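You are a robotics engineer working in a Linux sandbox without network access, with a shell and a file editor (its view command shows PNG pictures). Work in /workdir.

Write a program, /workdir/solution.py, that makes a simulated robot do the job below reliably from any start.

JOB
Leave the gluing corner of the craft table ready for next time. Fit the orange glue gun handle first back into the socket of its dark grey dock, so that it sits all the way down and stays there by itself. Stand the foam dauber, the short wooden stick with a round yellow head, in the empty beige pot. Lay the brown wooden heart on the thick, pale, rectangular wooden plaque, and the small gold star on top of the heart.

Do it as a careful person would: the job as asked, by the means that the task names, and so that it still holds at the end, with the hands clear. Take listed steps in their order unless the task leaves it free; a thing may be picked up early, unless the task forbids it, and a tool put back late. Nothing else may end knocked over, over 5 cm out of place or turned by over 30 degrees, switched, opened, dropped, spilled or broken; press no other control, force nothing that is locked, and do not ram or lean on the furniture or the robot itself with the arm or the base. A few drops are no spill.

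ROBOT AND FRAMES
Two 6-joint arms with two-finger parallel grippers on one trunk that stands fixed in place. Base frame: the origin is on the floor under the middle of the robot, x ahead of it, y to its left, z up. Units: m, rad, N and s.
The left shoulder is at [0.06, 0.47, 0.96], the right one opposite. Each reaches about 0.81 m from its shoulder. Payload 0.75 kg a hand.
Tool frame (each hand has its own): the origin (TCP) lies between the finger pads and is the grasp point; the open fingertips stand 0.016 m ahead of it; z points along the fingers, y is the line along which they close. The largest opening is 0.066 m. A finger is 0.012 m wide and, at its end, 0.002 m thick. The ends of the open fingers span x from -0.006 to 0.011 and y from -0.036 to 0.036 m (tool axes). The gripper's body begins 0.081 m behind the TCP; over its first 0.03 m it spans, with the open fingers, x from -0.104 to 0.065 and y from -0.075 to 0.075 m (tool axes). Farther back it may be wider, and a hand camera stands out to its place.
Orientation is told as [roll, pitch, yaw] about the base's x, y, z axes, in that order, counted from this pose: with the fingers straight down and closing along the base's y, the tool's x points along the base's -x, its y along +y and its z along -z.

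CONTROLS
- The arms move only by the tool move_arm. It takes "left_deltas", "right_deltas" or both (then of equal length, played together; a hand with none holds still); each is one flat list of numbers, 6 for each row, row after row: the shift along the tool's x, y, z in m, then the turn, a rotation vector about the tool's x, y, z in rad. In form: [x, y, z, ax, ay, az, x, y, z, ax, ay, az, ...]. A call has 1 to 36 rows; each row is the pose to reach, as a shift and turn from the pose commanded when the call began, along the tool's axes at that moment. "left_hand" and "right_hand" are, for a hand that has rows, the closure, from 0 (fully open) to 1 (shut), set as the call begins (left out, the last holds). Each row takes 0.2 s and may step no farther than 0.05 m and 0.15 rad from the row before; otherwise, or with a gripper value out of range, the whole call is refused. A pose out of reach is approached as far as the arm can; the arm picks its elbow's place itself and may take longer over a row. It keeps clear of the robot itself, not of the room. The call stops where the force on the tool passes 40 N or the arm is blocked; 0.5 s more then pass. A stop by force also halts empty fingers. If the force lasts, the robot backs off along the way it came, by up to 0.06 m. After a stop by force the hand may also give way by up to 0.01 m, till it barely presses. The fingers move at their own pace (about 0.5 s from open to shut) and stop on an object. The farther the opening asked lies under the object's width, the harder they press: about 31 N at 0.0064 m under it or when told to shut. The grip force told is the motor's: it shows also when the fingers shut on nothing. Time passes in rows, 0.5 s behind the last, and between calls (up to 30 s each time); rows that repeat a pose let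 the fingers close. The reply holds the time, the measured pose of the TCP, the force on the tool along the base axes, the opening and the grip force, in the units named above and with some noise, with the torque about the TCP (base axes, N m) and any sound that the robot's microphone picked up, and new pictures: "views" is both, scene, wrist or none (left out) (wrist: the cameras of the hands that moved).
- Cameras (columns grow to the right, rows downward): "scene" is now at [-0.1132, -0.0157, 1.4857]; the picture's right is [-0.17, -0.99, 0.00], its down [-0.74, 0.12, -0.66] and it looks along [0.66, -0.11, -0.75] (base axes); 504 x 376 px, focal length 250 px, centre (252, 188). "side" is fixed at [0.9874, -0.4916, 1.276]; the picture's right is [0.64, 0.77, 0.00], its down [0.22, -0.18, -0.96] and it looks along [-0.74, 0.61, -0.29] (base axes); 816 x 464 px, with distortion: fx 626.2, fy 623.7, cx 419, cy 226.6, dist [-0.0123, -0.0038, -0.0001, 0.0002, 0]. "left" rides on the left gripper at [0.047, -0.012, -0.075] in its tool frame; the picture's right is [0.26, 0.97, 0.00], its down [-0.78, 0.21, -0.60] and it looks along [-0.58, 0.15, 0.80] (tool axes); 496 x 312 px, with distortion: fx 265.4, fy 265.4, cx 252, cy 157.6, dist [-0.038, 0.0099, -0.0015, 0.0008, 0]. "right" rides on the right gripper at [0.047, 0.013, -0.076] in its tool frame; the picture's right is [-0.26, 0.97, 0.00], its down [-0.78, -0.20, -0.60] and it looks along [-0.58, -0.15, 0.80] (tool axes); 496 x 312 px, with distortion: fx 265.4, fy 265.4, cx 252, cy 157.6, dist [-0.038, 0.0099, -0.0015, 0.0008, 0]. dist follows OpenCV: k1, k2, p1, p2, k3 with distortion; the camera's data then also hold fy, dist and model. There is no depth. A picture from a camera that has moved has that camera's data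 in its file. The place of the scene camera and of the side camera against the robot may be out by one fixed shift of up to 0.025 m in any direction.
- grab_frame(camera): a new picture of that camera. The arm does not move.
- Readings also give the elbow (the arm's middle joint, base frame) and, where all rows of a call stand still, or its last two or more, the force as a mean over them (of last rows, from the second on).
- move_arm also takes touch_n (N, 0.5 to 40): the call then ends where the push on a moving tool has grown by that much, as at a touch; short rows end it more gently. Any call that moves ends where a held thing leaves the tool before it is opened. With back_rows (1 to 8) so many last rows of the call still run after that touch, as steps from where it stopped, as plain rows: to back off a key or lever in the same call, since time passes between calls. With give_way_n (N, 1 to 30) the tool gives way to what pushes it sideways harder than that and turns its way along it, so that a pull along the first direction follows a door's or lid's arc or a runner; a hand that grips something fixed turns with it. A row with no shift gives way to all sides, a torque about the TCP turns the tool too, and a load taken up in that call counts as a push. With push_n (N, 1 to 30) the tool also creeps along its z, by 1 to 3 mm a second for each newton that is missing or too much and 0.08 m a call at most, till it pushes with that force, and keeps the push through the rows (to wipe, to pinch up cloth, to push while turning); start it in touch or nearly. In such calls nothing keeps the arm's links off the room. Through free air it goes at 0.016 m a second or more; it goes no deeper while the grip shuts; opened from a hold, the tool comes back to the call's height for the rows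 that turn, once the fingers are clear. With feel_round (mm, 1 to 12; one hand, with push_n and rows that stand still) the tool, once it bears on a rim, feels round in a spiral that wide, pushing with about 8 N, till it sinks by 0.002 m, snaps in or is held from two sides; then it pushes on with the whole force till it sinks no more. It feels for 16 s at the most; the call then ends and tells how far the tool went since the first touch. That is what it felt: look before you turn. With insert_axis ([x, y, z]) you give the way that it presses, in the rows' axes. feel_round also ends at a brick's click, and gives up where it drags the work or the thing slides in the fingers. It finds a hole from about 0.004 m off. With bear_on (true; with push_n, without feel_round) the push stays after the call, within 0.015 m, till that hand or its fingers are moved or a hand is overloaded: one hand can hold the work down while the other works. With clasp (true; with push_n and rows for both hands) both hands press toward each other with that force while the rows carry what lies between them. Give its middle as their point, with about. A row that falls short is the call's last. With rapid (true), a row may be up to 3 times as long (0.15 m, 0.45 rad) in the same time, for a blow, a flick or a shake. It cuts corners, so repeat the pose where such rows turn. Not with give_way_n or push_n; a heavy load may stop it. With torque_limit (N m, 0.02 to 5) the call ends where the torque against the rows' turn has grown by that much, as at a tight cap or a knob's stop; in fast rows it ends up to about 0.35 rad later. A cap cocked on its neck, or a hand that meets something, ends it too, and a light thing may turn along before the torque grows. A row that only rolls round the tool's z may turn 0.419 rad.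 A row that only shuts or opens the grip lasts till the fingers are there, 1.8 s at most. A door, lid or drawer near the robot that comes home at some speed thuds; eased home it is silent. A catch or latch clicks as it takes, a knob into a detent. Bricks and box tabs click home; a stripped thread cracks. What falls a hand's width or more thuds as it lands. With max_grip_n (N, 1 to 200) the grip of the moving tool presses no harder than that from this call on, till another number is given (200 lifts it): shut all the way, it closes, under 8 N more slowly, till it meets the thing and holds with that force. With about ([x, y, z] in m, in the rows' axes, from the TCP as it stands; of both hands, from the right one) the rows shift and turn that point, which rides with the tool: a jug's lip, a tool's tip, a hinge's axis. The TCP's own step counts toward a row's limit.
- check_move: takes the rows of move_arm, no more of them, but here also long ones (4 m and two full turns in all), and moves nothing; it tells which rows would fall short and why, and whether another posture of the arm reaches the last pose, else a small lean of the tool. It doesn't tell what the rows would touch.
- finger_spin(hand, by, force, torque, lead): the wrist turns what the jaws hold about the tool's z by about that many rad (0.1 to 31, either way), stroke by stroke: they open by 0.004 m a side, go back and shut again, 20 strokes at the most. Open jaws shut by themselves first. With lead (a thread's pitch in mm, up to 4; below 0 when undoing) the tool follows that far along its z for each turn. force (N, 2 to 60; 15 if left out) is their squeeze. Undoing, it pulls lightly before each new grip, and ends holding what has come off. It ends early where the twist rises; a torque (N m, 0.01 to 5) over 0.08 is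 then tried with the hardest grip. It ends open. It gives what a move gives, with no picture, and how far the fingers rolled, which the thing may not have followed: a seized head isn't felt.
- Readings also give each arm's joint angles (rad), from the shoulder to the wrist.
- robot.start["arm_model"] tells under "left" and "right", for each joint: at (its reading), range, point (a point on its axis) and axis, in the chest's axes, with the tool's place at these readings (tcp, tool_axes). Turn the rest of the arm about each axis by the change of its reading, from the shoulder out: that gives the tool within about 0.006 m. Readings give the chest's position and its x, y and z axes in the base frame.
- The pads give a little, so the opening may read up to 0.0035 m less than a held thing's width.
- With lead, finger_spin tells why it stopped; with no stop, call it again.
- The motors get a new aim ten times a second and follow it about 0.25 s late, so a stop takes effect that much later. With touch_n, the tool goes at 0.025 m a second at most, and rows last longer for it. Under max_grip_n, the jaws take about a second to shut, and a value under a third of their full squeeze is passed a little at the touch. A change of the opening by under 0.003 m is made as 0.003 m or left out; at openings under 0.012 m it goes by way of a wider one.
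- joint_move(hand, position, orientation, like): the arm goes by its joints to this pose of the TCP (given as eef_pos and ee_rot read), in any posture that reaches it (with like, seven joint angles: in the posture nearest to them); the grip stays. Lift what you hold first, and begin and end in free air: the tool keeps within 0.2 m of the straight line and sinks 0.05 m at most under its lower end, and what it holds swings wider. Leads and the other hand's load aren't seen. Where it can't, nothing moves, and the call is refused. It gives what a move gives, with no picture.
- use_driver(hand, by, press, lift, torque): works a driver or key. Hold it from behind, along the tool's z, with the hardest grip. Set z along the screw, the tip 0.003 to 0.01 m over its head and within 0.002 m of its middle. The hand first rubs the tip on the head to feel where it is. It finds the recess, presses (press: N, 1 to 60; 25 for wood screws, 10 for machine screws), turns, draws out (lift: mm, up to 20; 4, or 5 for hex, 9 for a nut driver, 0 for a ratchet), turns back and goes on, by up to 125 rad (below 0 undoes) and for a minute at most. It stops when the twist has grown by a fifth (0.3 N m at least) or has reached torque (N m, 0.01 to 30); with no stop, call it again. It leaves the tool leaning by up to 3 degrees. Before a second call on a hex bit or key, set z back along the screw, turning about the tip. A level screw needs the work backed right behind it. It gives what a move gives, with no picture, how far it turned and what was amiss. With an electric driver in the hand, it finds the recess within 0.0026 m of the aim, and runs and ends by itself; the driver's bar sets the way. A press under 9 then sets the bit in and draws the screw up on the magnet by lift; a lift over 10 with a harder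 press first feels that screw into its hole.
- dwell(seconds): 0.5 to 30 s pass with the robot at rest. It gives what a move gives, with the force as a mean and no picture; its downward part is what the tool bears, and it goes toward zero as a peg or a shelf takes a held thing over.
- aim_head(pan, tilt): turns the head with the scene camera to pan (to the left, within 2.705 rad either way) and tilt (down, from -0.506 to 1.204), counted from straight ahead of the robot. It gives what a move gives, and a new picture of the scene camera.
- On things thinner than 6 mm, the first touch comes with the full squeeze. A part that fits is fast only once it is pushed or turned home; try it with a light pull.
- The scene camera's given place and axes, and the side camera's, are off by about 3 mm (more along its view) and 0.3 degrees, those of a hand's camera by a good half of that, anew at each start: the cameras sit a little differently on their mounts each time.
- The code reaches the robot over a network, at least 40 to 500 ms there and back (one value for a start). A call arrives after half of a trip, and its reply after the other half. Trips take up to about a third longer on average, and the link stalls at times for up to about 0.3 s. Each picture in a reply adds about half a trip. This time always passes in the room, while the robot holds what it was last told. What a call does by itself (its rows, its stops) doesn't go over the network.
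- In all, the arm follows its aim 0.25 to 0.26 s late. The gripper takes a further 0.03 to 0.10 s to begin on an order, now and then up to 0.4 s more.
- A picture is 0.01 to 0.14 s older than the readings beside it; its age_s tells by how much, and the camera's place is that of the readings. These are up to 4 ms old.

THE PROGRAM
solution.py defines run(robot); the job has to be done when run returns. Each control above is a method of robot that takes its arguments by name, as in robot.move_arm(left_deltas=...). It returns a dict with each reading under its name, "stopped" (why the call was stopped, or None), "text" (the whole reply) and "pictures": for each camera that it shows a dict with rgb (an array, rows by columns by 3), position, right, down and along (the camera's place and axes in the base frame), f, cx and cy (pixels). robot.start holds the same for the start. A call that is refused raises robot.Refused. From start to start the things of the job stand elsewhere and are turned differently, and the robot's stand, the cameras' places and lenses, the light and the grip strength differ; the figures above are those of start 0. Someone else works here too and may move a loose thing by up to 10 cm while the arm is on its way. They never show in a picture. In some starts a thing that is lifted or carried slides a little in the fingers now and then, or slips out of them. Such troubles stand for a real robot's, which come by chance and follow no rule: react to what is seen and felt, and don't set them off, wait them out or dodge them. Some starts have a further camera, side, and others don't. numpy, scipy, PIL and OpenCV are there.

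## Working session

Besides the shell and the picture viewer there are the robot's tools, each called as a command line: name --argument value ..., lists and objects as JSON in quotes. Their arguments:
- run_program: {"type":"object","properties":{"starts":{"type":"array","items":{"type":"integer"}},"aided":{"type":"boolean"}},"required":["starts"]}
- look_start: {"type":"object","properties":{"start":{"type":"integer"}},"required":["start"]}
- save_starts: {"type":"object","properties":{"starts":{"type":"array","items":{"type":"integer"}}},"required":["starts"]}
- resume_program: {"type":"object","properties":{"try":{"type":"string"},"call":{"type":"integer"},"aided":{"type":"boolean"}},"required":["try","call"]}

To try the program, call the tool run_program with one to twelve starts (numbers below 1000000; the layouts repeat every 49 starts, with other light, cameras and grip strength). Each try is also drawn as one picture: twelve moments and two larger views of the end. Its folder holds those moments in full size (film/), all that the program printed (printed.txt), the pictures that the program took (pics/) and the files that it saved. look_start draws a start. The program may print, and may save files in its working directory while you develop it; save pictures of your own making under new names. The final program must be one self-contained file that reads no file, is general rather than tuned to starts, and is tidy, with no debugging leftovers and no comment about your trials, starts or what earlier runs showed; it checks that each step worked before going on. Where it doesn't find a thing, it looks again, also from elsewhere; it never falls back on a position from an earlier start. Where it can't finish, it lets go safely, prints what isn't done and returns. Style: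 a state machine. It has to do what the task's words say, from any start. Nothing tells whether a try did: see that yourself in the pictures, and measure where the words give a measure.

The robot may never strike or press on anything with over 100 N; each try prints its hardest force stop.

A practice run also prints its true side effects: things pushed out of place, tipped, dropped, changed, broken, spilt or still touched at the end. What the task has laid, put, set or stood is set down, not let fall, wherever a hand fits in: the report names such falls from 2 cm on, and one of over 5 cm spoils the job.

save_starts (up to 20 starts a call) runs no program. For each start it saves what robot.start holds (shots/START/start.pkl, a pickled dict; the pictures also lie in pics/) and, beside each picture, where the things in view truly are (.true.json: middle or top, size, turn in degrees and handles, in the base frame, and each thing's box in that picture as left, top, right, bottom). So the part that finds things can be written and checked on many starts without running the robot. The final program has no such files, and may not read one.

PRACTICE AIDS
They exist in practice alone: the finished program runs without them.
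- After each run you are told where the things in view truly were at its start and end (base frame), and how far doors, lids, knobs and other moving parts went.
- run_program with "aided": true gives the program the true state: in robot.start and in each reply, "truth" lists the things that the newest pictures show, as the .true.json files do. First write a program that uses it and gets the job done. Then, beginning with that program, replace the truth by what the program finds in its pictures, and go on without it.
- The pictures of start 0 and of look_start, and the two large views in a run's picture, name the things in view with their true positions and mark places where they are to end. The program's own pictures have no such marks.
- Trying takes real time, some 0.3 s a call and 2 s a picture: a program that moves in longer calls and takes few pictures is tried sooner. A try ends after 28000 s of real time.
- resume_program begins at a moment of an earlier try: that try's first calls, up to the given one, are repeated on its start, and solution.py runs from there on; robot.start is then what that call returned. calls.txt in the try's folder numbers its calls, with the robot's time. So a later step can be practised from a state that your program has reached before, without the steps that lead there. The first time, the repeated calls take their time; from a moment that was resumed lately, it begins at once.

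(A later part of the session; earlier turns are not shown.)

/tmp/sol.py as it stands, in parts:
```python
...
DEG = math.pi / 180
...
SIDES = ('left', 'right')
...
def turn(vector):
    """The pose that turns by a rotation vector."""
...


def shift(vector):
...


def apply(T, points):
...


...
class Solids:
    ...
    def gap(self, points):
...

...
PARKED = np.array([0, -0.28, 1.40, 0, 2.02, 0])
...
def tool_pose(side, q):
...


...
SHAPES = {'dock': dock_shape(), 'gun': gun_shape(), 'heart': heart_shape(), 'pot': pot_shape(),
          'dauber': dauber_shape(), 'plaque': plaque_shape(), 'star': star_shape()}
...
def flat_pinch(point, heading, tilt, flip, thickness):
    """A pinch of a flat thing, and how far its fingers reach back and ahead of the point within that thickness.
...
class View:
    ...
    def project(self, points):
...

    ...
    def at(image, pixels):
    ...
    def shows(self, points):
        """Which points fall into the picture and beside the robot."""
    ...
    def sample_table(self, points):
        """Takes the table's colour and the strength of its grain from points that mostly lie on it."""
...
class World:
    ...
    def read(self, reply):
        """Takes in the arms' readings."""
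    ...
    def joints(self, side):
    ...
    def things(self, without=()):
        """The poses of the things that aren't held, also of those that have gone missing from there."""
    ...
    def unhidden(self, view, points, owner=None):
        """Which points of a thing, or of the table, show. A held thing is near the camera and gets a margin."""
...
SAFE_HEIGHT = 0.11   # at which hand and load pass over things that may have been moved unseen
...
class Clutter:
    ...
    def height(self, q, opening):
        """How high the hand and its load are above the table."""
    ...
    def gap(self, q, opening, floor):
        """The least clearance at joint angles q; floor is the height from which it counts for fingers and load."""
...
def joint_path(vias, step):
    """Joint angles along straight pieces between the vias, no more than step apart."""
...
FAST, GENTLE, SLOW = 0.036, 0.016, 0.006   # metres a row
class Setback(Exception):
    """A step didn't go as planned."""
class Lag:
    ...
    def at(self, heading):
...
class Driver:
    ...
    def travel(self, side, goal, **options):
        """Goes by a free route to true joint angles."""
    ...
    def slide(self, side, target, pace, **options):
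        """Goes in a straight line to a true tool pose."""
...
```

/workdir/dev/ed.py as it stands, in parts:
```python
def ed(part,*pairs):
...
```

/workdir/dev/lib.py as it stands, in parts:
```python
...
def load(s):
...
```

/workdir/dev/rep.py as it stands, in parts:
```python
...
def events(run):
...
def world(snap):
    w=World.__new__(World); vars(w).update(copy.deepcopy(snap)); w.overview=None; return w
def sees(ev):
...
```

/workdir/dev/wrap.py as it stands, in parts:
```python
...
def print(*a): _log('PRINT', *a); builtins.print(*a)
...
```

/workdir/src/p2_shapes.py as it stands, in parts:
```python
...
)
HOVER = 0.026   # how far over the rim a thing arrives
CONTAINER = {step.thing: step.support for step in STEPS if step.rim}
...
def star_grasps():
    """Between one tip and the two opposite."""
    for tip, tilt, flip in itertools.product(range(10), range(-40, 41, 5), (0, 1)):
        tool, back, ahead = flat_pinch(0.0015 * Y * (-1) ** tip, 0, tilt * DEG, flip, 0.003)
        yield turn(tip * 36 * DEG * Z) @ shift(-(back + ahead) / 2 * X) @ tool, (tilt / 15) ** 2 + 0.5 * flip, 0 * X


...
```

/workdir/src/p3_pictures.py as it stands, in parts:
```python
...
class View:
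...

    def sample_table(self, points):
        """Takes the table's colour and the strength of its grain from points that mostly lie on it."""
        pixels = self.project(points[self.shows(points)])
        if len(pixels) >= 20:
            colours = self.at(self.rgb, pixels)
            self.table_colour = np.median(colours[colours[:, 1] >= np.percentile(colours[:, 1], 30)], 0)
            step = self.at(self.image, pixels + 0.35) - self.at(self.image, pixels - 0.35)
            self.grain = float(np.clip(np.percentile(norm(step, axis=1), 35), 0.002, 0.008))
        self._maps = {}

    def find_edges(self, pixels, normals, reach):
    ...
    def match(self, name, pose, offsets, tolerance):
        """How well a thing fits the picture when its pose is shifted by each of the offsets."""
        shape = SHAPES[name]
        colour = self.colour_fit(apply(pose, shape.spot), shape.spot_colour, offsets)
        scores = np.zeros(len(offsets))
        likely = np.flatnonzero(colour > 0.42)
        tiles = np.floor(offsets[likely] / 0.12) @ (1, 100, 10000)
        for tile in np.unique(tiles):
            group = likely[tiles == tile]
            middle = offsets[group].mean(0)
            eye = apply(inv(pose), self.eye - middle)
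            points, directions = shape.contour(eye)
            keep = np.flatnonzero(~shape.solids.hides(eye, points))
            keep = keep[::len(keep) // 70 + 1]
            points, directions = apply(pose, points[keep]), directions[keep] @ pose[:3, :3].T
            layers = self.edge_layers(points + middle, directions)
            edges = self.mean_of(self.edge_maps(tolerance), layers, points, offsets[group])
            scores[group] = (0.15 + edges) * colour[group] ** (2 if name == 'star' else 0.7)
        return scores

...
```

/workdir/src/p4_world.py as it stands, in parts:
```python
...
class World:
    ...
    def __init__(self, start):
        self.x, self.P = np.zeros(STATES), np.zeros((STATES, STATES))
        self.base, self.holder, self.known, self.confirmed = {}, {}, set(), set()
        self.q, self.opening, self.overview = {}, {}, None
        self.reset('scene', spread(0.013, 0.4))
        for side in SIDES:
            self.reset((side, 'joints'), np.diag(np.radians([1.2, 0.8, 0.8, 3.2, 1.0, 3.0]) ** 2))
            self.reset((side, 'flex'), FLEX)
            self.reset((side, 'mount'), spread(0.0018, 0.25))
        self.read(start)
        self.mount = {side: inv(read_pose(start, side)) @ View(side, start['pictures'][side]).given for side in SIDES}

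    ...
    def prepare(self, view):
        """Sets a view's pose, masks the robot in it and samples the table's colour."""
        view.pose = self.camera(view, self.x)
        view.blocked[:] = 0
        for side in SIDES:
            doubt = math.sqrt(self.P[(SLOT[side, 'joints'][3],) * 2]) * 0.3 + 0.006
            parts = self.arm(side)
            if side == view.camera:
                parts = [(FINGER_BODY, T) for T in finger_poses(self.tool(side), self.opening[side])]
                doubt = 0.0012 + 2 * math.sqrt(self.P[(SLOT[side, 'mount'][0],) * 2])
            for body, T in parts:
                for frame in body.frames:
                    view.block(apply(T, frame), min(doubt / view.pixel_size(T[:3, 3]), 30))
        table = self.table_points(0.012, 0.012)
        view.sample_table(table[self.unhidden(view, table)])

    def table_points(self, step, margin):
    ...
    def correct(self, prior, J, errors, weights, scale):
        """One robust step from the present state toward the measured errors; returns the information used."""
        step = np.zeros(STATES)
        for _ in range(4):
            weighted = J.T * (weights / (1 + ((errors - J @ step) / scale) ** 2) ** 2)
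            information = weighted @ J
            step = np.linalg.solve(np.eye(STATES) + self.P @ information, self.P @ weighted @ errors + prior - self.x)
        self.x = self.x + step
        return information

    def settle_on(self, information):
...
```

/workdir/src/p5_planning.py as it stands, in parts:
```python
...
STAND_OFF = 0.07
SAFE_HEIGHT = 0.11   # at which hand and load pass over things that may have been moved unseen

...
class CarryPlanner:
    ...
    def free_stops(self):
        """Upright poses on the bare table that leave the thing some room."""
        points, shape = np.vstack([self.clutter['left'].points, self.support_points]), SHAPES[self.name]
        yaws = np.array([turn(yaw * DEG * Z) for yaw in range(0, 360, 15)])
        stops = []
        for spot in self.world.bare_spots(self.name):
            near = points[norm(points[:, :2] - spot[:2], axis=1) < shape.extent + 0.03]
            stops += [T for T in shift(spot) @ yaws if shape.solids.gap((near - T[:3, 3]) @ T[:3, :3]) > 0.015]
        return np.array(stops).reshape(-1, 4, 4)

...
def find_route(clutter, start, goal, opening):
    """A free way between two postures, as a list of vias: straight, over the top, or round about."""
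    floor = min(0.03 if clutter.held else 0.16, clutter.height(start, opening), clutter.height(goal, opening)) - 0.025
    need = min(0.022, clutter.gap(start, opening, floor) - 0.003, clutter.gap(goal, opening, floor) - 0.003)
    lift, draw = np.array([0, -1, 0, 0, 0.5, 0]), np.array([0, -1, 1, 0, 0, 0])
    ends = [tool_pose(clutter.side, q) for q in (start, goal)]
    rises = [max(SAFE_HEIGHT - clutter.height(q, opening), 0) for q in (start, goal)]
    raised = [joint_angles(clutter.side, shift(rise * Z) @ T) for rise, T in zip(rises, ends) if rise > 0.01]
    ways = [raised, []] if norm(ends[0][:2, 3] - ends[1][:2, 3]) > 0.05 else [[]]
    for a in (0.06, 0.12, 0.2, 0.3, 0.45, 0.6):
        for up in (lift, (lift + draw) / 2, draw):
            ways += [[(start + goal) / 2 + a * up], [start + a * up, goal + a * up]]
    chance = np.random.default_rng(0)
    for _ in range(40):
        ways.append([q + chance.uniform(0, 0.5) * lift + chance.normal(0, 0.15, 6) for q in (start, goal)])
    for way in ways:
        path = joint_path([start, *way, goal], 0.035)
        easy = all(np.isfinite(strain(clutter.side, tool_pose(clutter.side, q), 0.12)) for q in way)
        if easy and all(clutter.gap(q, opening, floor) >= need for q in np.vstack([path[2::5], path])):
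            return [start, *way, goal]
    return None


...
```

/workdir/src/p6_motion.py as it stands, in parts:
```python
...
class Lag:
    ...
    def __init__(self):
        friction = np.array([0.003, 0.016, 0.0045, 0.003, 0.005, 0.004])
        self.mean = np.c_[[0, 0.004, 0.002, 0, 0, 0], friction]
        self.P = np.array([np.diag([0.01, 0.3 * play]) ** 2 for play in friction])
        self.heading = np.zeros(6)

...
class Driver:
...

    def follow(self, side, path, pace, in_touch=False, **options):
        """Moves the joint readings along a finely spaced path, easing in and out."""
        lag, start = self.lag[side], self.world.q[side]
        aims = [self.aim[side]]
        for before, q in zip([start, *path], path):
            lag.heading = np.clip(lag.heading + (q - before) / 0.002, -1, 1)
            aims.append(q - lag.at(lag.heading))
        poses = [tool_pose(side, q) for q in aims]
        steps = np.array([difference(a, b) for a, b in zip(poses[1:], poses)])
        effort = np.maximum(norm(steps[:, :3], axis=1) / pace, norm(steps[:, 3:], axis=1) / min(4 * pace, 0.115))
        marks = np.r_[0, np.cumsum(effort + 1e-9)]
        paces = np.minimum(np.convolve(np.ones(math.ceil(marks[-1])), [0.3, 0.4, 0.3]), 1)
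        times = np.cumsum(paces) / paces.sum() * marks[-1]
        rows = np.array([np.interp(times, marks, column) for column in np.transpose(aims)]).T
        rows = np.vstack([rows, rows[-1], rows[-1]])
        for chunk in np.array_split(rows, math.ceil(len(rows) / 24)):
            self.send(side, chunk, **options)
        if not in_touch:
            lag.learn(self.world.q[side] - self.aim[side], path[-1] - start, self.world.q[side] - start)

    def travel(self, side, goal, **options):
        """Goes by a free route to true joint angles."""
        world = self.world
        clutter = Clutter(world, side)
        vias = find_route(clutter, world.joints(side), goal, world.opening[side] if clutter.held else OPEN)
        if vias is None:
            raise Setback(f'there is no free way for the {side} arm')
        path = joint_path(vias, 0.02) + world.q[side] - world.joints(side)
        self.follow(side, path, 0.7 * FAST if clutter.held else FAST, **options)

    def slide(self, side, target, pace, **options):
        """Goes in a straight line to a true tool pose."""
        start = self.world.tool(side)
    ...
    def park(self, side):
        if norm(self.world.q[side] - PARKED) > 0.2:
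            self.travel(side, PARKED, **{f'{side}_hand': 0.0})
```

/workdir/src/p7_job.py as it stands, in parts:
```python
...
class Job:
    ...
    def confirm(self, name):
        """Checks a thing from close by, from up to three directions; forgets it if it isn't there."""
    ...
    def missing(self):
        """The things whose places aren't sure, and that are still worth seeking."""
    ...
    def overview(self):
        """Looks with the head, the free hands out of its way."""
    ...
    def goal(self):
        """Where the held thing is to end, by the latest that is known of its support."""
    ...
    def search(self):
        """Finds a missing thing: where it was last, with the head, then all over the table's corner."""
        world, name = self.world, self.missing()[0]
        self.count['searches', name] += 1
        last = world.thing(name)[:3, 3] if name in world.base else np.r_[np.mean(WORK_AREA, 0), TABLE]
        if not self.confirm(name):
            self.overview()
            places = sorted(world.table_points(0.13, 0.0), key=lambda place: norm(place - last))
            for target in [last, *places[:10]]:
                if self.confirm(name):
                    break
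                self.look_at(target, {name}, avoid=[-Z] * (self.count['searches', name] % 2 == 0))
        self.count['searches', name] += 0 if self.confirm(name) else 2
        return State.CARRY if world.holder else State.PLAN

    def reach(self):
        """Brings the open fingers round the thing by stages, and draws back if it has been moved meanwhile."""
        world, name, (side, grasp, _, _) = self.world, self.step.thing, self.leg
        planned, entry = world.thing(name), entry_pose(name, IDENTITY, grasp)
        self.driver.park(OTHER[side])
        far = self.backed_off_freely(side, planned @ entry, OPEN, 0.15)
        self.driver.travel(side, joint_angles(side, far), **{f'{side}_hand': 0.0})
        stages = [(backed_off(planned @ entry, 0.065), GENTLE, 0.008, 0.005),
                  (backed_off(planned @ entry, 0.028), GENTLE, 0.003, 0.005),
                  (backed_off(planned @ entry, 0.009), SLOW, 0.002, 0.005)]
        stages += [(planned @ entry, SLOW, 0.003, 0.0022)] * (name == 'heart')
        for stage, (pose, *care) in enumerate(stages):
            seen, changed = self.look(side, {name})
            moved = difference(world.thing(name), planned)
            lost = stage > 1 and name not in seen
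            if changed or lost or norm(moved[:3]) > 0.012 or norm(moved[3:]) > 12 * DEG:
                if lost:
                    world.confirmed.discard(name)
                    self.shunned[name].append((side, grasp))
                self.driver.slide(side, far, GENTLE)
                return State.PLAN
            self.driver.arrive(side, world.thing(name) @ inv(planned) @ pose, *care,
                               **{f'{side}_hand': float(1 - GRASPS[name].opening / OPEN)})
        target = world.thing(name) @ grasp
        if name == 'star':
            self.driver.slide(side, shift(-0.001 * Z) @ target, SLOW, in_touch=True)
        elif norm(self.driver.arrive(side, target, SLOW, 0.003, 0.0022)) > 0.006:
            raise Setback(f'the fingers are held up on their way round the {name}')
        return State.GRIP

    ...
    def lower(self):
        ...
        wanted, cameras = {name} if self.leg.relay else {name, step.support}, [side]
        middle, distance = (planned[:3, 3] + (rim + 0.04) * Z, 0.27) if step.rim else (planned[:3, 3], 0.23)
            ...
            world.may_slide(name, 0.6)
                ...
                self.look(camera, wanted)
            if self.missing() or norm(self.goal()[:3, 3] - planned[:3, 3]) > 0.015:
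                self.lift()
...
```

```bash
cd /workdir/dev; cat > lag6.py <<'E'
from rep import *
np.set_printoptions(precision=1,suppress=True,linewidth=200)
data=[]
for d in sorted(glob.glob('/workdir/runs/*/ev.pkl')):
    run=d.split('/')[-2]
    if run<'008': continue
    try: ev=events(run)
    except Exception: continue
    calls={e[1]:e for e in ev if e[0]=='call'}
    seq=[]
    for e in ev:
        if e[0]=='follow' and e[1] in calls:
            _,n,side,q0,path,q,aim,h=e
            if calls[n][4]['stopped'] or not h.any(): continue
            z=tool_pose(side,q)[2,3]; dz=tool_pose(side,q)[2,3]-tool_pose(side,path[-1])[2,3]
            if run=='013_start5' and side=='right' and dz>.003: continue
            seq.append((side,q0,path,q,aim,h,z))
    data.append(seq)
pickle.dump(data,open('/tmp/lagdata.pkl','wb'))
E
python lag6.py; cat > lag7.py <<'E'
from rep import *
np.set_printoptions(precision=1,suppress=True,linewidth=200)
data=pickle.load(open('/tmp/lagdata.pkl','rb'))
# raw statistics of lag against heading, for clean monotonic moves
for j in range(6):
    for h in (1,-1):
        v=np.array([(q-aim)[j] for seq in data for side,q0,path,q,aim,hh,z in seq if hh[j]==h and z<1.1 and (np.diff(np.r_[q0[j],path[:,j]])*h>-1e-4).all() and abs(path[-1,j]-q0[j])>.015])*1000
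        print(j,h,len(v),np.percentile(v,[5,25,50,75,95]))
def ev(mk):
    E=[]
    for seq in data:
        L={s:mk() for s in SIDES}
        for side,q0,path,q,aim,h,z in seq:
            l=L[side]; l.heading=h.copy()
            if z<1.05 and norm(path[-1]-q0)<.5 and (abs((q-q0)[1])>.003):
                E.append(norm(tool_pose(side,q)[:3,3]-tool_pose(side,aim+l.at(h))[:3,3])*1000)
            l.learn(q-aim,path[-1]-q0,q-q0)
    E=np.array(E); return len(E),np.percentile(E,[50,75,90,97,99]),np.sqrt((E**2).mean()).round(2)
print('now',ev(Lag))
def variant(lim,qs,qf,fr,sag,r=.002,pf=.3):
    class L(Lag):
        def __init__(s):
            friction=np.array(fr); s.mean=np.c_[sag,friction]; s.P=np.array([np.diag([0.006,pf*p])**2 for p in friction]); s.heading=np.zeros(6)
        def learn(s,lag,wanted,moved):
            stuck=(abs(wanted)>0.002)&(moved/np.where(wanted,wanted,1)<0.3)
            s.P[:,0,0]+=qs**2+(qf*norm(wanted))**2
            H=np.c_[np.ones(6),-s.heading]; PH=np.einsum('jab,jb->ja',s.P,H)
            miss=lag-0.003*stuck*s.heading-s.at(s.heading)
            gain=PH/((H*PH).sum(1)+np.where(abs(wanted)>0.002,r,0.01)**2+(lim*miss)**2)[:,None]
            s.mean+=gain*miss[:,None]; s.mean[:,1]=np.clip(s.mean[:,1],0,.03); s.P-=gain[:,:,None]*PH[:,None,:]
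    return L
fr=[0.003,0.019,0.007,0.003,0.005,0.004]; sag=[0,.008,0,0,.002,0]
for lim in (0,.5,1,2):
  for qs,qf in ((.0015,.02),(.001,.005),(.0005,.002),(.0003,.0005)):
    print(lim,qs,qf,ev(variant(lim,qs,qf,fr,sag)))
E
python lag7.py
```

```text
0 1 139 [-6.6 -3.2 -0.8  1.6  4.5]
0 -1 152 [-0.7  1.9  3.6  5.5  8. ]
1 1 288 [-21.3 -12.9  -8.8  -2.8   8. ]
1 -1 133 [14.5 22.8 29.5 36.4 49.6]
2 1 244 [-15.   -8.4  -4.   -1.    4.1]
2 -1 241 [-1.3  5.1  9.1 13.3 20.4]
3 1 162 [-24.2 -13.8  -6.7  -0.1   6.3]
3 -1 144 [-12.8  -6.2  -1.2   2.6   9.3]
4 1 158 [-10.1  -4.8  -2.    1.8   6.6]
4 -1 366 [-1.7  2.3  5.3  8.3 14. ]
5 1 200 [-10.9  -5.5  -2.    1.4   5.9]
5 -1 193 [-6.3  0.1  3.1  8.1 14.3]
now (404, array([ 1.7,  2.9,  4.5,  8.2, 11.5]), np.float64(3.18))
0 0.0015 0.02 (404, array([ 1.6,  2.7,  4.2,  7.8, 11.8]), np.float64(3.11))
0 0.001 0.005 (404, array([ 1.9,  2.9,  4.9,  9.4, 12. ]), np.float64(3.41))
0 0.0005 0.002 (404, array([ 2.1,  3.4,  5.8, 10.1, 13.9]), np.float64(3.82))
0 0.0003 0.0005 (404, array([ 2.6,  4.1,  7. , 11.5, 15.5]), np.float64(4.56))
0.5 0.0015 0.02 (404, array([ 1.8,  2.7,  4.5,  7.8, 12.2]), np.float64(3.2))
0.5 0.001 0.005 (404, array([ 1.9,  3. ,  4.5, 10.7, 15.8]), np.float64(3.85))
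0.5 0.0005 0.002 (404, array([ 2. ,  3.5,  6.1, 12.6, 17.9]), np.float64(4.57))
0.5 0.0003 0.0005 (404, array([ 2.4,  4.5, 10.7, 19.2, 23.1]), np.float64(6.6))
1 0.0015 0.02 (404, array([ 1.8,  2.7,  4. ,  8.7, 12.7]), np.float64(3.45))
1 0.001 0.005 (404, array([ 1.9,  3.2,  5.2, 11.8, 17.1]), np.float64(4.14))
1 0.0005 0.002 (404, array([ 2.1,  4.1,  7.4, 15.3, 17.6]), np.float64(5.07))
1 0.0003 0.0005 (404, array([ 2.4,  4.7, 10.6, 19.3, 26.4]), np.float64(6.86))
2 0.0015 0.02 (404, array([ 1.9,  2.8,  4.3,  9.9, 15.5]), np.float64(3.73))
2 0.001 0.005 (404, array([ 2. ,  3.2,  6.3, 12.1, 16.1]), np.float64(4.41))
2 0.0005 0.002 (404, array([ 2.2,  4.2,  9.6, 18.3, 23.4]), np.float64(6.17))
2 0.0003 0.0005 (404, array([ 2.5,  4.6, 10.9, 18.1, 26. ]), np.float64(6.81))
```

```bash
cd /workdir/dev; cat ed.py; cat > e30.py <<'E'
from ed import *
# table colour is remembered per camera
ed('p3',"""    def sample_table(self, points):
        \"\"\"Takes the table's colour and the strength of its grain from points that mostly lie on it.\"\"\"
        pixels = self.project(points[self.shows(points)])
        if len(pixels) >= 20:
            colours = self.at(self.rgb, pixels)
            self.table_colour = np.median(colours[colours[:, 1] >= np.percentile(colours[:, 1], 30)], 0)
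            step = self.at(self.image, pixels + 0.35) - self.at(self.image, pixels - 0.35)
            self.grain = float(np.clip(np.percentile(norm(step, axis=1), 35), 0.002, 0.008))
        self._maps = {}
""","""    def sample_table(self, points, earlier):
        \"\"\"Takes the table's colour and the strength of its grain from points on it, or else from an earlier view.\"\"\"
        pixels = self.project(points)
        if len(pixels) >= 40:
            colours = self.at(self.rgb, pixels)
            self.table_colour = np.median(colours[colours[:, 1] >= np.percentile(colours[:, 1], 30)], 0)
            step = self.at(self.image, pixels + 0.35) - self.at(self.image, pixels - 0.35)
            self.grain = float(np.clip(np.percentile(norm(step, axis=1), 35), 0.002, 0.008))
        elif earlier:
            self.table_colour, self.grain = earlier
        self._maps = {}
        return self.table_colour, self.grain
""","""            keep = keep[::len(keep) // 70 + 1]
""","""            if len(keep) < 8:
                continue
            keep = keep[::len(keep) // 70 + 1]
""")
ed('p4',"""        view.sample_table(table[self.unhidden(view, table)])
""","""        table = table[self.unhidden(view, table)]
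        self.table_look[view.camera] = view.sample_table(table, self.table_look.get(view.camera))
""","self.q, self.opening, self.overview = {}, {}, None","self.q, self.opening, self.table_look, self.overview = {}, {}, {}, None")
ed('p2','''    """Between one tip and the two opposite."""
    for tip, tilt, flip in itertools.product(range(10), range(-40, 41, 5), (0, 1)):
        tool, back, ahead = flat_pinch(0.0015 * Y * (-1) ** tip, 0, tilt * DEG, flip, 0.003)
        yield turn(tip * 36 * DEG * Z) @ shift(-(back + ahead) / 2 * X) @ tool, (tilt / 15) ** 2 + 0.5 * flip, 0 * X
''','''    """Across the star, square to one of its tips, where it is narrowest to the touch."""
    for heading, tilt, flip in itertools.product(range(18, 360, 36), range(-40, 41, 5), (0, 1)):
        tool, back, ahead = flat_pinch(0 * Z, 0, tilt * DEG, flip, 0.003)
        yield turn(heading * DEG * Z) @ shift(-(back + ahead) / 2 * X) @ tool, (tilt / 15) ** 2 + 0.5 * flip, 0 * X
''',"HOVER = 0.026 ","HOVER = 0.022 ")
ed('p5',"""            stops += [T for T in shift(spot) @ yaws if shape.solids.gap((near - T[:3, 3]) @ T[:3, :3]) > 0.015]
""","""            if all(body.gap(apply(inv(T), spot[None] + 0.002 * Z)) > 0.01 for body, T in others):
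                stops += [T for T in shift(spot) @ yaws if shape.solids.gap((near - T[:3, 3]) @ T[:3, :3]) > 0.015]
""","""        points, shape = np.vstack([self.clutter['left'].points, self.support_points]), SHAPES[self.name]
""","""        others = [(SHAPES[name].solids, T) for name, T in self.world.things({self.name}).items()]
        points, shape = np.vstack([apply(T, body.points) for body, T in others]), SHAPES[self.name]
""","""    floor = min(0.03 if clutter.held else 0.16, clutter.height(start, opening), clutter.height(goal, opening)) - 0.025
""","""    heights = [clutter.height(q, opening) for q in (start, goal)]
    floor = min(0.03 if clutter.held else 0.16, *heights) - 0.025
""","""    rises = [max(SAFE_HEIGHT - clutter.height(q, opening), 0) for q in (start, goal)]
""","""    rises = (max(heights) if clutter.held else SAFE_HEIGHT) - np.array(heights)
""","# at which hand and load pass over things","# at which an empty hand passes over things")
ed('p6',"""        friction = np.array([0.003, 0.016, 0.0045, 0.003, 0.005, 0.004])
        self.mean = np.c_[[0, 0.004, 0.002, 0, 0, 0], friction]
        self.P = np.array([np.diag([0.01, 0.3 * play]) ** 2 for play in friction])
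""","""        friction = np.array([0.003, 0.019, 0.007, 0.003, 0.005, 0.004])
        self.mean = np.c_[[0, 0.008, 0, 0, 0.002, 0], friction]
        self.P = np.array([np.diag([0.006, 0.3 * play]) ** 2 for play in friction])
""","""        path = joint_path(vias, 0.02) + world.q[side] - world.joints(side)
""","""        path = joint_path(vias, 0.02) + world.q[side] - world.joints(side)
        play = 0.5 * self.lag[side].mean[:, 1]
        for k in reversed(range(len(path) - 1)):   # a joint can't follow reversals that are small against its friction
            path[k] = np.clip(path[k + 1], path[k] - play, path[k] + play)
""","""            self.travel(side, PARKED, **{f'{side}_hand': 0.0})
""","""            self.travel(side, PARKED, learn=False, **{f'{side}_hand': 0.0})
""","in_touch=False, **options):","learn=True, **options):","        if not in_touch:\n","        if learn:\n",
"""        for _ in range(4):
            self.slide(side, target, pace, **options)
            error = apply(self.world.tool(side), point) - apply(target, point)
            if norm(error[:2]) < sideways and abs(error[2]) < upright:
                break
            pace, options = SLOW, {}
""","""        heights = []
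        for _ in range(4):
            self.slide(side, target, pace, **options)
            error = apply(self.world.tool(side), point) - apply(target, point)
            heights.append(error[2])
            if norm(error[:2]) < sideways and abs(error[2]) < upright:
                break
            if len(heights) > 2 and heights[-1] > max(0.005, heights[-3] - 0.001):
                raise Setback(f'the {side} hand is held up by something under it')
            pace, options = SLOW, {}
""")
s=open('../src/p7_job.py').read().replace('in_touch=True','learn=False'); open('../src/p7_job.py','w').write(s)
ed('p7',"if self.missing() or norm(self.goal()","if wanted.intersection(self.missing()) or norm(self.goal()",
"""        self.count['searches', name] += 1
        last""","""        last""","""        if not self.confirm(name):
            self.overview()
""","""        if not self.confirm(name):
            self.count['searches', name] += 1
            self.overview()
""")
E
PYTHONPATH=. python e30.py; sed -i 's/w.overview=None; return w/w.overview=None; vars(w).setdefault("table_look",{}); return w/' rep.py; cat build.sh; cd ..; dev/build.sh; python dev/fake.py 2 3 | tail
```

```text
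def ed(part,*pairs):
    import glob
    p=glob.glob('/workdir/src/p%d*.py'%part)[0] if isinstance(part,int) else part; s=open(p).read()
    for a,b in zip(pairs[::2],pairs[1::2]):
        assert s.count(a)==1,(p,s.count(a),a[:70]); s=s.replace(a,b)
    open(p,'w').write(s)
def cut(part,start,end,new):
    import glob
    p=glob.glob('/workdir/src/p%d*.py'%part)[0] if isinstance(part,int) else part; s=open(p).read()
    assert s.count(start)==1,(s.count(start),start); i=s.index(start); j=s.index(end,i+1) if end else len(s)
    open(p,'w').write(s[:i]+new+s[j:])
#!/bin/bash
cd /workdir; cat src/p[1-9]*.py > solution.py
if [ "$1" != final ]; then cat dev/wrap.py >> solution.py; [ -n "$1" ] && cat "$1" >> solution.py; fi
python -c "import ast;ast.parse(open('solution.py').read())" && wc -l solution.py
1955 solution.py
The gluing corner is ready.
2 calls 165 pics 65 robot 290s cpu 27s
The gluing corner is ready.
3 calls 135 pics 53 robot 234s cpu 22sTraceback (most recent call last):
  File "/workdir/dev/e30.py", line 3, in <module>
    ed('p3',"""    def sample_table(self, points):
    ~~^^^^^^^^^^^^^^^^^^^^^^^^^^^^^^^^^^^^^^^^^^^^
            \"\"\"Takes the table's colour and the strength of its grain from points that mostly lie on it.\"\"\"
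            ^^^^^^^^^^^^^^^^^^^^^^^^^^^^^^^^^^^^^^^^^^^^^^^^^^^^^^^^^^^^^^^^^^^^^^^^^^^^^^^^^^^^^^^^^^^^^^^^^^^^^
    ...<22 lines>...
                keep = keep[::len(keep) // 70 + 1]
                ^^^^^^^^^^^^^^^^^^^^^^^^^^^^^^^^^^
    """)
    ^^^^
  File "/workdir/dev/ed.py", line 3, in ed
    p=glob.glob('/workdir/src/p%d*.py'%part)[0] if isinstance(part,int) else part; s=open(p).read()
                                                                                     ~~~~^^^
FileNotFoundError: [Errno 2] No such file or directory: 'p3'
```

```bash
cd /workdir/dev; sed -i "s/ed('p\([0-9]\)',/ed(\1,/" e30.py; PYTHONPATH=. python e30.py && cd .. && dev/build.sh && python dev/fake.py 2 3 4 5 | tail; cat dev/fake.py
```

```text
1971 solution.py
The gluing corner is ready.
2 calls 166 pics 65 robot 292s cpu 18s
The gluing corner is ready.
3 calls 135 pics 53 robot 232s cpu 16s
The gluing corner is ready.
4 calls 135 pics 54 robot 235s cpu 18s
The gluing corner is ready.
5 calls 163 pics 64 robot 281s cpu 18s
# kinematic dry run with perfect sight
import sys,os; sys.path.insert(0,'/workdir/dev')
from lib import load,np,pickle,time
os.makedirs('/tmp/fake',exist_ok=True); os.chdir('/tmp/fake'); sys.path.insert(0,'/workdir')
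import solution as S
from solution import *
class Robot:
    class Refused(Exception): pass
    def __init__(s,n):
        s.start,s.W=load(n); s.st={k:v for k,v in s.start.items() if k!='pictures'}; s.T={h:read_pose(s.st,h) for h in SIDES}; s.held={}; s.st['text']=''; s.rows=0
    def aim_head(s,**k): return dict(s.st)
    def grab_frame(s,camera):
        p=dict(s.start['pictures'][camera])
        if camera!='scene':
            C=s.T[camera]@J.world.mount[camera]; p.update(position=C[:3,3],right=C[:3,0],down=C[:3,1],along=C[:3,2])
        return dict(s.st,pictures={camera:p})
    def move_arm(s,**k):
        for h in SIDES:
            if h+'_deltas' not in k: continue
            d=np.reshape(k[h+'_deltas'],(-1,6)); assert len(d)<=36; e=np.diff(np.vstack([np.zeros(6),d]),axis=0); s.rows+=len(d)
            assert norm(e[:,:3],axis=1).max()<.05 and norm(e[:,3:],axis=1).max()<.15,e
            s.st['time']+=.2*len(d)+.5
            s.T[h]=s.T[h]@nudge(IDENTITY,d[-1]); T=s.T[h]
            s.st[h+'_eef_pos']=T[:3,3]; s.st[h+'_ee_rot']=Rotation.from_matrix((T@FINGERS_DOWN)[:3,:3]).as_euler('xyz')
            if h in s.held: s.W[s.held[h][0]]=T@s.held[h][1]
            if h+'_hand' in k:
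                w=OPEN*(1-k[h+'_hand']); s.held.pop(h,None)
                if w==0: n=J.step.thing; w=np.mean(GRASPS[n].widths); s.held[h]=(n,inv(T)@s.W[n])
                s.st[h+'_grip_width']=w
            if 'views' in k: return s.grab_frame('scene' if k['views']=='scene' else h)
        return dict(s.st)
def see(self,view,wanted,fallen=()):
    self.prepare(view); seen=set()
    for n in SHAPES:
        if n not in self.known and view.camera=='scene': self.put(n,R.W[n],NEWLY_FOUND)
    for n in self.known:
        if self.outline(view,n)[2]>.15: seen.add(n)
    if view.camera=='scene': self.overview=view
    return seen
S._see=see; S.Lag.at=lambda s,h:0*h
def bare(s,name):
    G=grid(*WORK_AREA,.025)+TABLE*Z; L=apply(inv(s.thing('dock')),G)
    return list(G[(L[:,1]<.25)&(L[:,1]>-.1)&(L[:,0]<.29)&(L[:,0]>-.03)])
World.bare_spots=bare
for n in map(int,sys.argv[1:]):
    R=Robot(n); J=Job(R); S._JOB[:]=[J]; S._N[0]=0; t=time.time(); S._log('=====',n); J.run(); print(n,'calls',S._N[0],'pics',sum(e[0]=='pic' for e in S._EV),'robot %.0fs cpu %.0fs'%(R.st['time'],time.time()-t)); S._EV.clear()
```

run_program --starts '[2,5,6,8,9,10]' --aided true

```text
start 2: the program ran to its end; ended at 376 s after 166 calls; force stops 0; side effects: none; picture: runs/014_start2/film.png
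truly, at the start (base frame, m): glue gun middle [0.57, -0.054, 0.928], turned 180.0 degrees; glue dock top [0.62, 0.1, 0.876], turned -90.0 degrees; foam dauber middle [0.32, 0.143, 0.91], turned -100.0 degrees; stir stick pot middle [0.389, 0.129, 0.9], turned -88.0 degrees; wooden heart middle [0.398, 0.021, 0.865], turned 50.0 degrees; pine plaque middle [0.452, -0.122, 0.867], turned 174.0 degrees; star charm middle [0.513, -0.026, 0.862], turned -19.0 degrees; gold foil seal middle [0.36, 0.27, 0.874], turned 180.0 degrees; gold foil seal middle [0.42, 0.27, 0.874], turned 180.0 degrees; foil seal rack middle [0.42, 0.27, 0.867], turned 180.0 degrees; glue gun trigger middle [0.57, -0.028, 0.938], turned to -0.0 degrees (shut 0.0, open 15.0); gold foil seal middle [0.48, 0.27, 0.874], turned 180.0 degrees; glue gun dock power switch middle [0.56, 0.141, 0.879], slid to 0.0 (shut 0.0, open 0.012); glue gun dock middle [0.58, 0.1, 0.881], turned -90.0 degrees; seal embosser lever middle [0.39, 0.515, 0.993], turned to -0.0 degrees (shut 0.0, open 55.0)
truly, at the end (base frame, m): glue gun middle [0.614, 0.1, 0.944], turned -90.0 degrees; glue dock top [0.62, 0.1, 0.876], turned -90.0 degrees; foam dauber middle [0.39, 0.129, 0.914], turned -108.0 degrees; stir stick pot middle [0.389, 0.129, 0.9], turned -88.0 degrees; wooden heart middle [0.448, -0.121, 0.879], turned 34.0 degrees; pine plaque middle [0.452, -0.122, 0.867], turned 174.0 degrees; star charm middle [0.45, -0.119, 0.886], turned -17.0 degrees; seal embosser lever middle [0.39, 0.515, 0.993], turned to -0.0 degrees (shut 0.0, open 55.0); seal embosser middle [0.39, 0.47, 0.888], turned 0.0 degrees; gold foil seal middle [0.36, 0.27, 0.874], turned 180.0 degrees; gold foil seal middle [0.42, 0.27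, 0.874], turned 180.0 degrees; foil seal rack middle [0.42, 0.27, 0.867], turned 180.0 degrees; gold foil seal middle [0.48, 0.27, 0.874], turned 180.0 degrees
truly, parts that move: glue gun trigger turns from 0 (shut) to 15 (open) degrees: -0 at the start, -0 to -0 on the way, -0 at the end; glue gun dock power switch slides from 0 (shut) to 12 (open) mm: 0 at the start, 0 to 0 on the way, 0 at the end; seal embosser lever turns from 0 (shut) to 55 (open) degrees: -0 at the start, -0 to -0 on the way, -0 at the end; roller embosser crank turns from 0 (shut) to 360 (open) degrees: 0 at the start, 0 to 0 on the way, 0 at the end
The gluing corner is ready.
calls 166 real 536s

start 5: the program ran to its end; ended at 383 s after 173 calls; force stops 0; side effects: none; picture: runs/014_start5/film.png
truly, at the start (base frame, m): glue gun middle [0.57, -0.053, 0.928], turned -180.0 degrees; glue dock top [0.62, 0.1, 0.876], turned -90.0 degrees; foam dauber middle [0.42, 0.099, 0.91], turned -10.0 degrees; stir stick pot middle [0.338, 0.164, 0.9], turned -68.0 degrees; wooden heart middle [0.405, -0.01, 0.865], turned 84.0 degrees; pine plaque middle [0.423, -0.132, 0.867], turned -21.0 degrees; star charm middle [0.509, -0.11, 0.862], turned 162.0 degrees; gold foil seal middle [0.36, 0.27, 0.874], turned -180.0 degrees; gold foil seal middle [0.42, 0.27, 0.874], turned -180.0 degrees; foil seal rack middle [0.42, 0.27, 0.867], turned -180.0 degrees; gold foil seal middle [0.48, 0.27, 0.874], turned -180.0 degrees; glue gun dock power switch middle [0.56, 0.141, 0.879], slid to 0.0 (shut 0.0, open 0.012); glue gun trigger middle [0.57, -0.027, 0.938], turned to -0.0 degrees (shut 0.0, open 15.0); glue gun dock middle [0.58, 0.1, 0.881], turned -90.0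 degrees; seal embosser lever middle [0.39, 0.515, 0.993], turned to -0.0 degrees (shut 0.0, open 55.0); seal embosser middle [0.39, 0.47, 0.888], turned 0.0 degrees
truly, at the end (base frame, m): glue gun middle [0.616, 0.099, 0.944], turned -90.0 degrees; glue dock top [0.62, 0.1, 0.876], turned -90.0 degrees; foam dauber middle [0.337, 0.164, 0.914], turned 0.0 degrees; stir stick pot middle [0.338, 0.164, 0.9], turned -68.0 degrees; wooden heart middle [0.425, -0.137, 0.879], turned 69.0 degrees; pine plaque middle [0.423, -0.132, 0.867], turned -21.0 degrees; star charm middle [0.421, -0.135, 0.886], turned 174.0 degrees; seal embosser lever middle [0.39, 0.515, 0.993], turned to -0.0 degrees (shut 0.0, open 55.0); seal embosser middle [0.39, 0.47, 0.888], turned 0.0 degrees; gold foil seal middle [0.36, 0.27, 0.874], turned -180.0 degrees; gold foil seal middle [0.42, 0.27, 0.874], turned -180.0 degrees; foil seal rack middle [0.42, 0.27, 0.867], turned -180.0 degrees; gold foil seal middle [0.48, 0.27, 0.874], turned -180.0 degrees
truly, parts that move: glue gun dock power switch slides from 0 (shut) to 12 (open) mm: 0 at the start, 0 to 0 on the way, 0 at the end; glue gun trigger turns from 0 (shut) to 15 (open) degrees: -0 at the start, -0 to -0 on the way, -0 at the end; seal embosser lever turns from 0 (shut) to 55 (open) degrees: -0 at the start, -0 to -0 on the way, -0 at the end; roller embosser crank turns from 0 (shut) to 360 (open) degrees: 0 at the start, 0 to 0 on the way, 0 at the end
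The gluing corner is ready.
calls 173 real 517s

start 6: the program ran to its end; ended at 374 s after 164 calls; force stops 0; side effects: none; picture: runs/014_start6/film.png
truly, at the start (base frame, m): glue gun middle [0.57, -0.054, 0.928], turned 180.0 degrees; glue dock top [0.62, 0.1, 0.876], turned -90.0 degrees; foam dauber middle [0.334, 0.087, 0.91], turned -64.0 degrees; stir stick pot middle [0.394, 0.16, 0.9], turned -174.0 degrees; wooden heart middle [0.37, -0.007, 0.865], turned 83.0 degrees; pine plaque middle [0.421, -0.147, 0.867], turned 40.0 degrees; star charm middle [0.511, -0.142, 0.862], turned 155.0 degrees; gold foil seal middle [0.36, 0.27, 0.874], turned 180.0 degrees; gold foil seal middle [0.42, 0.27, 0.874], turned 180.0 degrees; foil seal rack middle [0.42, 0.27, 0.867], turned 180.0 degrees; glue gun trigger middle [0.57, -0.028, 0.938], turned to -0.0 degrees (shut 0.0, open 15.0); gold foil seal middle [0.48, 0.27, 0.874], turned 180.0 degrees; glue gun dock power switch middle [0.56, 0.141, 0.879], slid to 0.0 (shut 0.0, open 0.012); glue gun dock middle [0.58, 0.1, 0.881], turned -90.0 degrees
truly, at the end (base frame, m): glue gun middle [0.616, 0.101, 0.944], turned -89.0 degrees; glue dock top [0.62, 0.1, 0.876], turned -90.0 degrees; foam dauber middle [0.395, 0.158, 0.914], turned -64.0 degrees; stir stick pot middle [0.394, 0.16, 0.9], turned -174.0 degrees; wooden heart middle [0.42, -0.153, 0.879], turned 40.0 degrees; pine plaque middle [0.421, -0.147, 0.867], turned 40.0 degrees; star charm middle [0.42, -0.15, 0.886], turned 154.0 degrees; seal embosser lever middle [0.39, 0.515, 0.993], turned to -0.0 degrees (shut 0.0, open 55.0); seal embosser middle [0.39, 0.47, 0.888], turned 0.0 degrees; gold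 foil seal middle [0.36, 0.27, 0.874], turned 180.0 degrees; gold foil seal middle [0.42, 0.27, 0.874], turned 180.0 degrees; foil seal rack middle [0.42, 0.27, 0.867], turned 180.0 degrees; gold foil seal middle [0.48, 0.27, 0.874], turned 180.0 degrees
truly, parts that move: glue gun trigger turns from 0 (shut) to 15 (open) degrees: -0 at the start, -0 to -0 on the way, -0 at the end; glue gun dock power switch slides from 0 (shut) to 12 (open) mm: 0 at the start, 0 to 0 on the way, 0 at the end; seal embosser lever turns from 0 (shut) to 55 (open) degrees: -0 at the start, -0 to -0 on the way, -0 at the end; roller embosser crank turns from 0 (shut) to 360 (open) degrees: 0 at the start, 0 to 0 on the way, 0 at the end
The gluing corner is ready.
calls 164 real 520s

start 8: the program ran to its end; ended at 424 s after 181 calls; force stops 0; side effects: none; picture: runs/014_start8/film.png
truly, at the start (base frame, m): glue gun middle [0.57, -0.103, 0.928], turned -180.0 degrees; glue dock top [0.62, 0.05, 0.876], turned -90.0 degrees; foam dauber middle [0.336, 0.061, 0.91], turned 165.0 degrees; stir stick pot middle [0.436, 0.078, 0.9], turned -89.0 degrees; wooden heart middle [0.404, -0.029, 0.865], turned -161.0 degrees; pine plaque middle [0.362, -0.173, 0.867], turned -19.0 degrees; star charm middle [0.47, -0.154, 0.862], turned 93.0 degrees; gold foil seal middle [0.36, 0.22, 0.874], turned -180.0 degrees; gold foil seal middle [0.42, 0.22, 0.874], turned -180.0 degrees; foil seal rack middle [0.42, 0.22, 0.867], turned -180.0 degrees; gold foil seal middle [0.48, 0.22, 0.874], turned -180.0 degrees; glue gun trigger middle [0.57, -0.077, 0.938], turned to -0.0 degrees (shut 0.0, open 15.0); glue gun dock power switch middle [0.56, 0.091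, 0.879], slid to 0.0 (shut 0.0, open 0.012); seal embosser lever middle [0.39, 0.465, 0.993], turned to -0.0 degrees (shut 0.0, open 55.0); glue gun dock middle [0.58, 0.05, 0.881], turned -90.0 degrees; seal embosser middle [0.39, 0.42, 0.888], turned 0.0 degrees
truly, at the end (base frame, m): glue gun middle [0.616, 0.052, 0.944], turned -91.0 degrees; glue dock top [0.62, 0.05, 0.876], turned -90.0 degrees; foam dauber middle [0.436, 0.078, 0.914], turned 178.0 degrees; stir stick pot middle [0.436, 0.078, 0.9], turned -89.0 degrees; wooden heart middle [0.362, -0.168, 0.879], turned -127.0 degrees; pine plaque middle [0.36, -0.169, 0.867], turned -18.0 degrees; star charm middle [0.364, -0.168, 0.886], turned 104.0 degrees; seal embosser lever middle [0.39, 0.465, 0.993], turned to -0.0 degrees (shut 0.0, open 55.0); seal embosser middle [0.39, 0.42, 0.888], turned 0.0 degrees; gold foil seal middle [0.36, 0.22, 0.874], turned -180.0 degrees; gold foil seal middle [0.42, 0.22, 0.874], turned -180.0 degrees; foil seal rack middle [0.42, 0.22, 0.867], turned -180.0 degrees; gold foil seal middle [0.48, 0.22, 0.874], turned -180.0 degrees
truly, parts that move: glue gun trigger turns from 0 (shut) to 15 (open) degrees: -0 at the start, -0 to -0 on the way, -0 at the end; glue gun dock power switch slides from 0 (shut) to 12 (open) mm: 0 at the start, 0 to 0 on the way, 0 at the end; seal embosser lever turns from 0 (shut) to 55 (open) degrees: -0 at the start, -0 to -0 on the way, -0 at the end; roller embosser crank turns from 0 (shut) to 360 (open) degrees: 0 at the start, 0 to 0 on the way, 0 at the end
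LOWER: the gun has caught on the rim
The gluing corner is ready.
calls 181 real 613s

start 9: the program ran to its end; ended at 597 s after 198 calls; force stops 7, the hardest at 40 N; side effects: dauber on the floor; picture: runs/014_start9/film.png
truly, at the start (base frame, m): glue gun middle [0.57, -0.054, 0.928], turned 180.0 degrees; glue dock top [0.62, 0.1, 0.876], turned -90.0 degrees; foam dauber middle [0.442, 0.032, 0.91], turned 107.0 degrees; stir stick pot middle [0.364, 0.178, 0.9], turned -32.0 degrees; wooden heart middle [0.354, -0.013, 0.865], turned 99.0 degrees; pine plaque middle [0.395, -0.153, 0.867], turned 7.0 degrees; star charm middle [0.515, -0.143, 0.862], turned 5.0 degrees; gold foil seal middle [0.36, 0.27, 0.874], turned 180.0 degrees; gold foil seal middle [0.42, 0.27, 0.874], turned 180.0 degrees; foil seal rack middle [0.42, 0.27, 0.867], turned 180.0 degrees; gold foil seal middle [0.48, 0.27, 0.874], turned 180.0 degrees; glue gun trigger middle [0.57, -0.028, 0.938], turned to -0.0 degrees (shut 0.0, open 15.0); glue gun dock power switch middle [0.56, 0.141, 0.879], slid to 0.0 (shut 0.0, open 0.012); glue gun dock middle [0.58, 0.1, 0.881], turned -90.0 degrees; seal embosser lever middle [0.39, 0.515, 0.993], turned to -0.0 degrees (shut 0.0, open 55.0)
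truly, at the end (base frame, m): glue gun middle [0.415, -0.041, 0.918], turned -119.0 degrees; glue dock top [0.62, 0.1, 0.876], turned -90.0 degrees; foam dauber middle [0.768, -0.428, 0.014], turned 71.0 degrees; stir stick pot middle [0.364, 0.178, 0.9], turned -32.0 degrees; wooden heart middle [0.354, -0.013, 0.865], turned 99.0 degrees; pine plaque middle [0.396, -0.162, 0.867], turned 0.0 degrees; star charm middle [0.515, -0.143, 0.862], turned 5.0 degrees; seal embosser lever middle [0.39, 0.515, 0.993], turned to -0.0 degrees (shut 0.0, open 55.0); seal embosser middle [0.39, 0.47, 0.888], turned 0.0 degrees; gold foil seal middle [0.36, 0.27, 0.874], turned 180.0 degrees; gold foil seal middle [0.42, 0.27, 0.874], turned 180.0 degrees; foil seal rack middle [0.42, 0.27, 0.867], turned 180.0 degrees; gold foil seal middle [0.48, 0.27, 0.874], turned 180.0 degrees
truly, parts that move: glue gun trigger turns from 0 (shut) to 15 (open) degrees: -0 at the start, -0 to -0 on the way, -0 at the end; glue gun dock power switch slides from 0 (shut) to 12 (open) mm: 0 at the start, 0 to 0 on the way, 0 at the end; seal embosser lever turns from 0 (shut) to 55 (open) degrees: -0 at the start, -0 to -0 on the way, -0 at the end; roller embosser crank turns from 0 (shut) to 360 (open) degrees: 0 at the start, 0 to 0 on the way, 0 at the end
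LOWER: the left arm was stopped: stopped in row 6 (left hand): the force on the tool passed its limit at 40 N (the readings are from after the stop); the commanded pose is now the measured one
LOWER: the left arm was stopped: stopped in row 3 (left hand): the force on the tool passed its limit at 40 N (the readings are from after the stop); the commanded pose is now the measured one
LOWER: the left arm was stopped: stopped in row 8 (left hand): the force on the tool passed its limit at 40 N (the readings are from after the stop); the commanded pose is now the measured one
LOWER: the left arm was stopped: stopped in row 7 (left hand): the force on the tool passed its limit at 40 N (the readings are from after the stop); the commanded pose is now the measured one
CARRY: the left arm was stopped: stopped in row 5 (left hand): the force on the tool passed its limit at 40 N (the readings are from after the stop); the commanded pose is now the measured one
LOWER: the left arm was stopped: stopped in row 3 (left hand): the force on the tool passed its limit at 40 N (the readings are from after the stop); the commanded pose is now the measured one
RECOVER: the left arm was stopped: stopped in row 7 (left hand): the force on the tool passed its limit at 40 N (the readings are from after the stop); the commanded pose is now the measured one
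Not done: the glue gun in its dock; the heart on the plaque; the star on the heart.
calls 198 real 866s

start 10: the program ran to its end; ended at 382 s after 173 calls; force stops 0; side effects: none; picture: runs/014_start10/film.png
truly, at the start (base frame, m): glue gun middle [0.57, -0.054, 0.928], turned 180.0 degrees; glue dock top [0.62, 0.1, 0.876], turned -90.0 degrees; foam dauber middle [0.319, 0.089, 0.91], turned -32.0 degrees; stir stick pot middle [0.344, 0.185, 0.9], turned 86.0 degrees; wooden heart middle [0.425, 0.077, 0.865], turned -84.0 degrees; pine plaque middle [0.374, -0.139, 0.867], turned -61.0 degrees; star charm middle [0.467, -0.106, 0.862], turned 37.0 degrees; gold foil seal middle [0.36, 0.27, 0.874], turned 180.0 degrees; gold foil seal middle [0.42, 0.27, 0.874], turned 180.0 degrees; foil seal rack middle [0.42, 0.27, 0.867], turned 180.0 degrees; gold foil seal middle [0.48, 0.27, 0.874], turned 180.0 degrees; glue gun dock power switch middle [0.56, 0.141, 0.879], slid to 0.0 (shut 0.0, open 0.012); seal embosser lever middle [0.39, 0.515, 0.993], turned to -0.0 degrees (shut 0.0, open 55.0); glue gun dock middle [0.58, 0.1, 0.881], turned -90.0 degrees; seal embosser middle [0.39, 0.47, 0.888], turned 0.0 degrees; greeting card middle [0.637, 0.235, 0.874], turned 180.0 degrees
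truly, at the end (base frame, m): glue gun middle [0.614, 0.098, 0.944], turned -90.0 degrees; glue dock top [0.62, 0.1, 0.876], turned -90.0 degrees; foam dauber middle [0.345, 0.184, 0.914], turned -17.0 degrees; stir stick pot middle [0.344, 0.185, 0.9], turned 86.0 degrees; wooden heart middle [0.377, -0.145, 0.879], turned -112.0 degrees; pine plaque middle [0.374, -0.139, 0.867], turned -61.0 degrees; star charm middle [0.38, -0.143, 0.886], turned 38.0 degrees; seal embosser lever middle [0.39, 0.515, 0.993], turned to -0.0 degrees (shut 0.0, open 55.0); seal embosser middle [0.39, 0.47, 0.888], turned 0.0 degrees; gold foil seal middle [0.36, 0.27, 0.874], turned 180.0 degrees; gold foil seal middle [0.42, 0.27, 0.874], turned 180.0 degrees; foil seal rack middle [0.42, 0.27, 0.867], turned 180.0 degrees; gold foil seal middle [0.48, 0.27, 0.874], turned 180.0 degrees
truly, parts that move: glue gun dock power switch slides from 0 (shut) to 12 (open) mm: 0 at the start, 0 to 0 on the way, 0 at the end; seal embosser lever turns from 0 (shut) to 55 (open) degrees: -0 at the start, -0 to -0 on the way, -0 at the end; glue gun trigger turns from 0 (shut) to 15 (open) degrees: -0 at the start, -0 to -0 on the way, -0 at the end; roller embosser crank turns from 0 (shut) to 360 (open) degrees: 0 at the start, 0 to 0 on the way, 0 at the end
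The gluing corner is ready.
calls 173 real 546s
```

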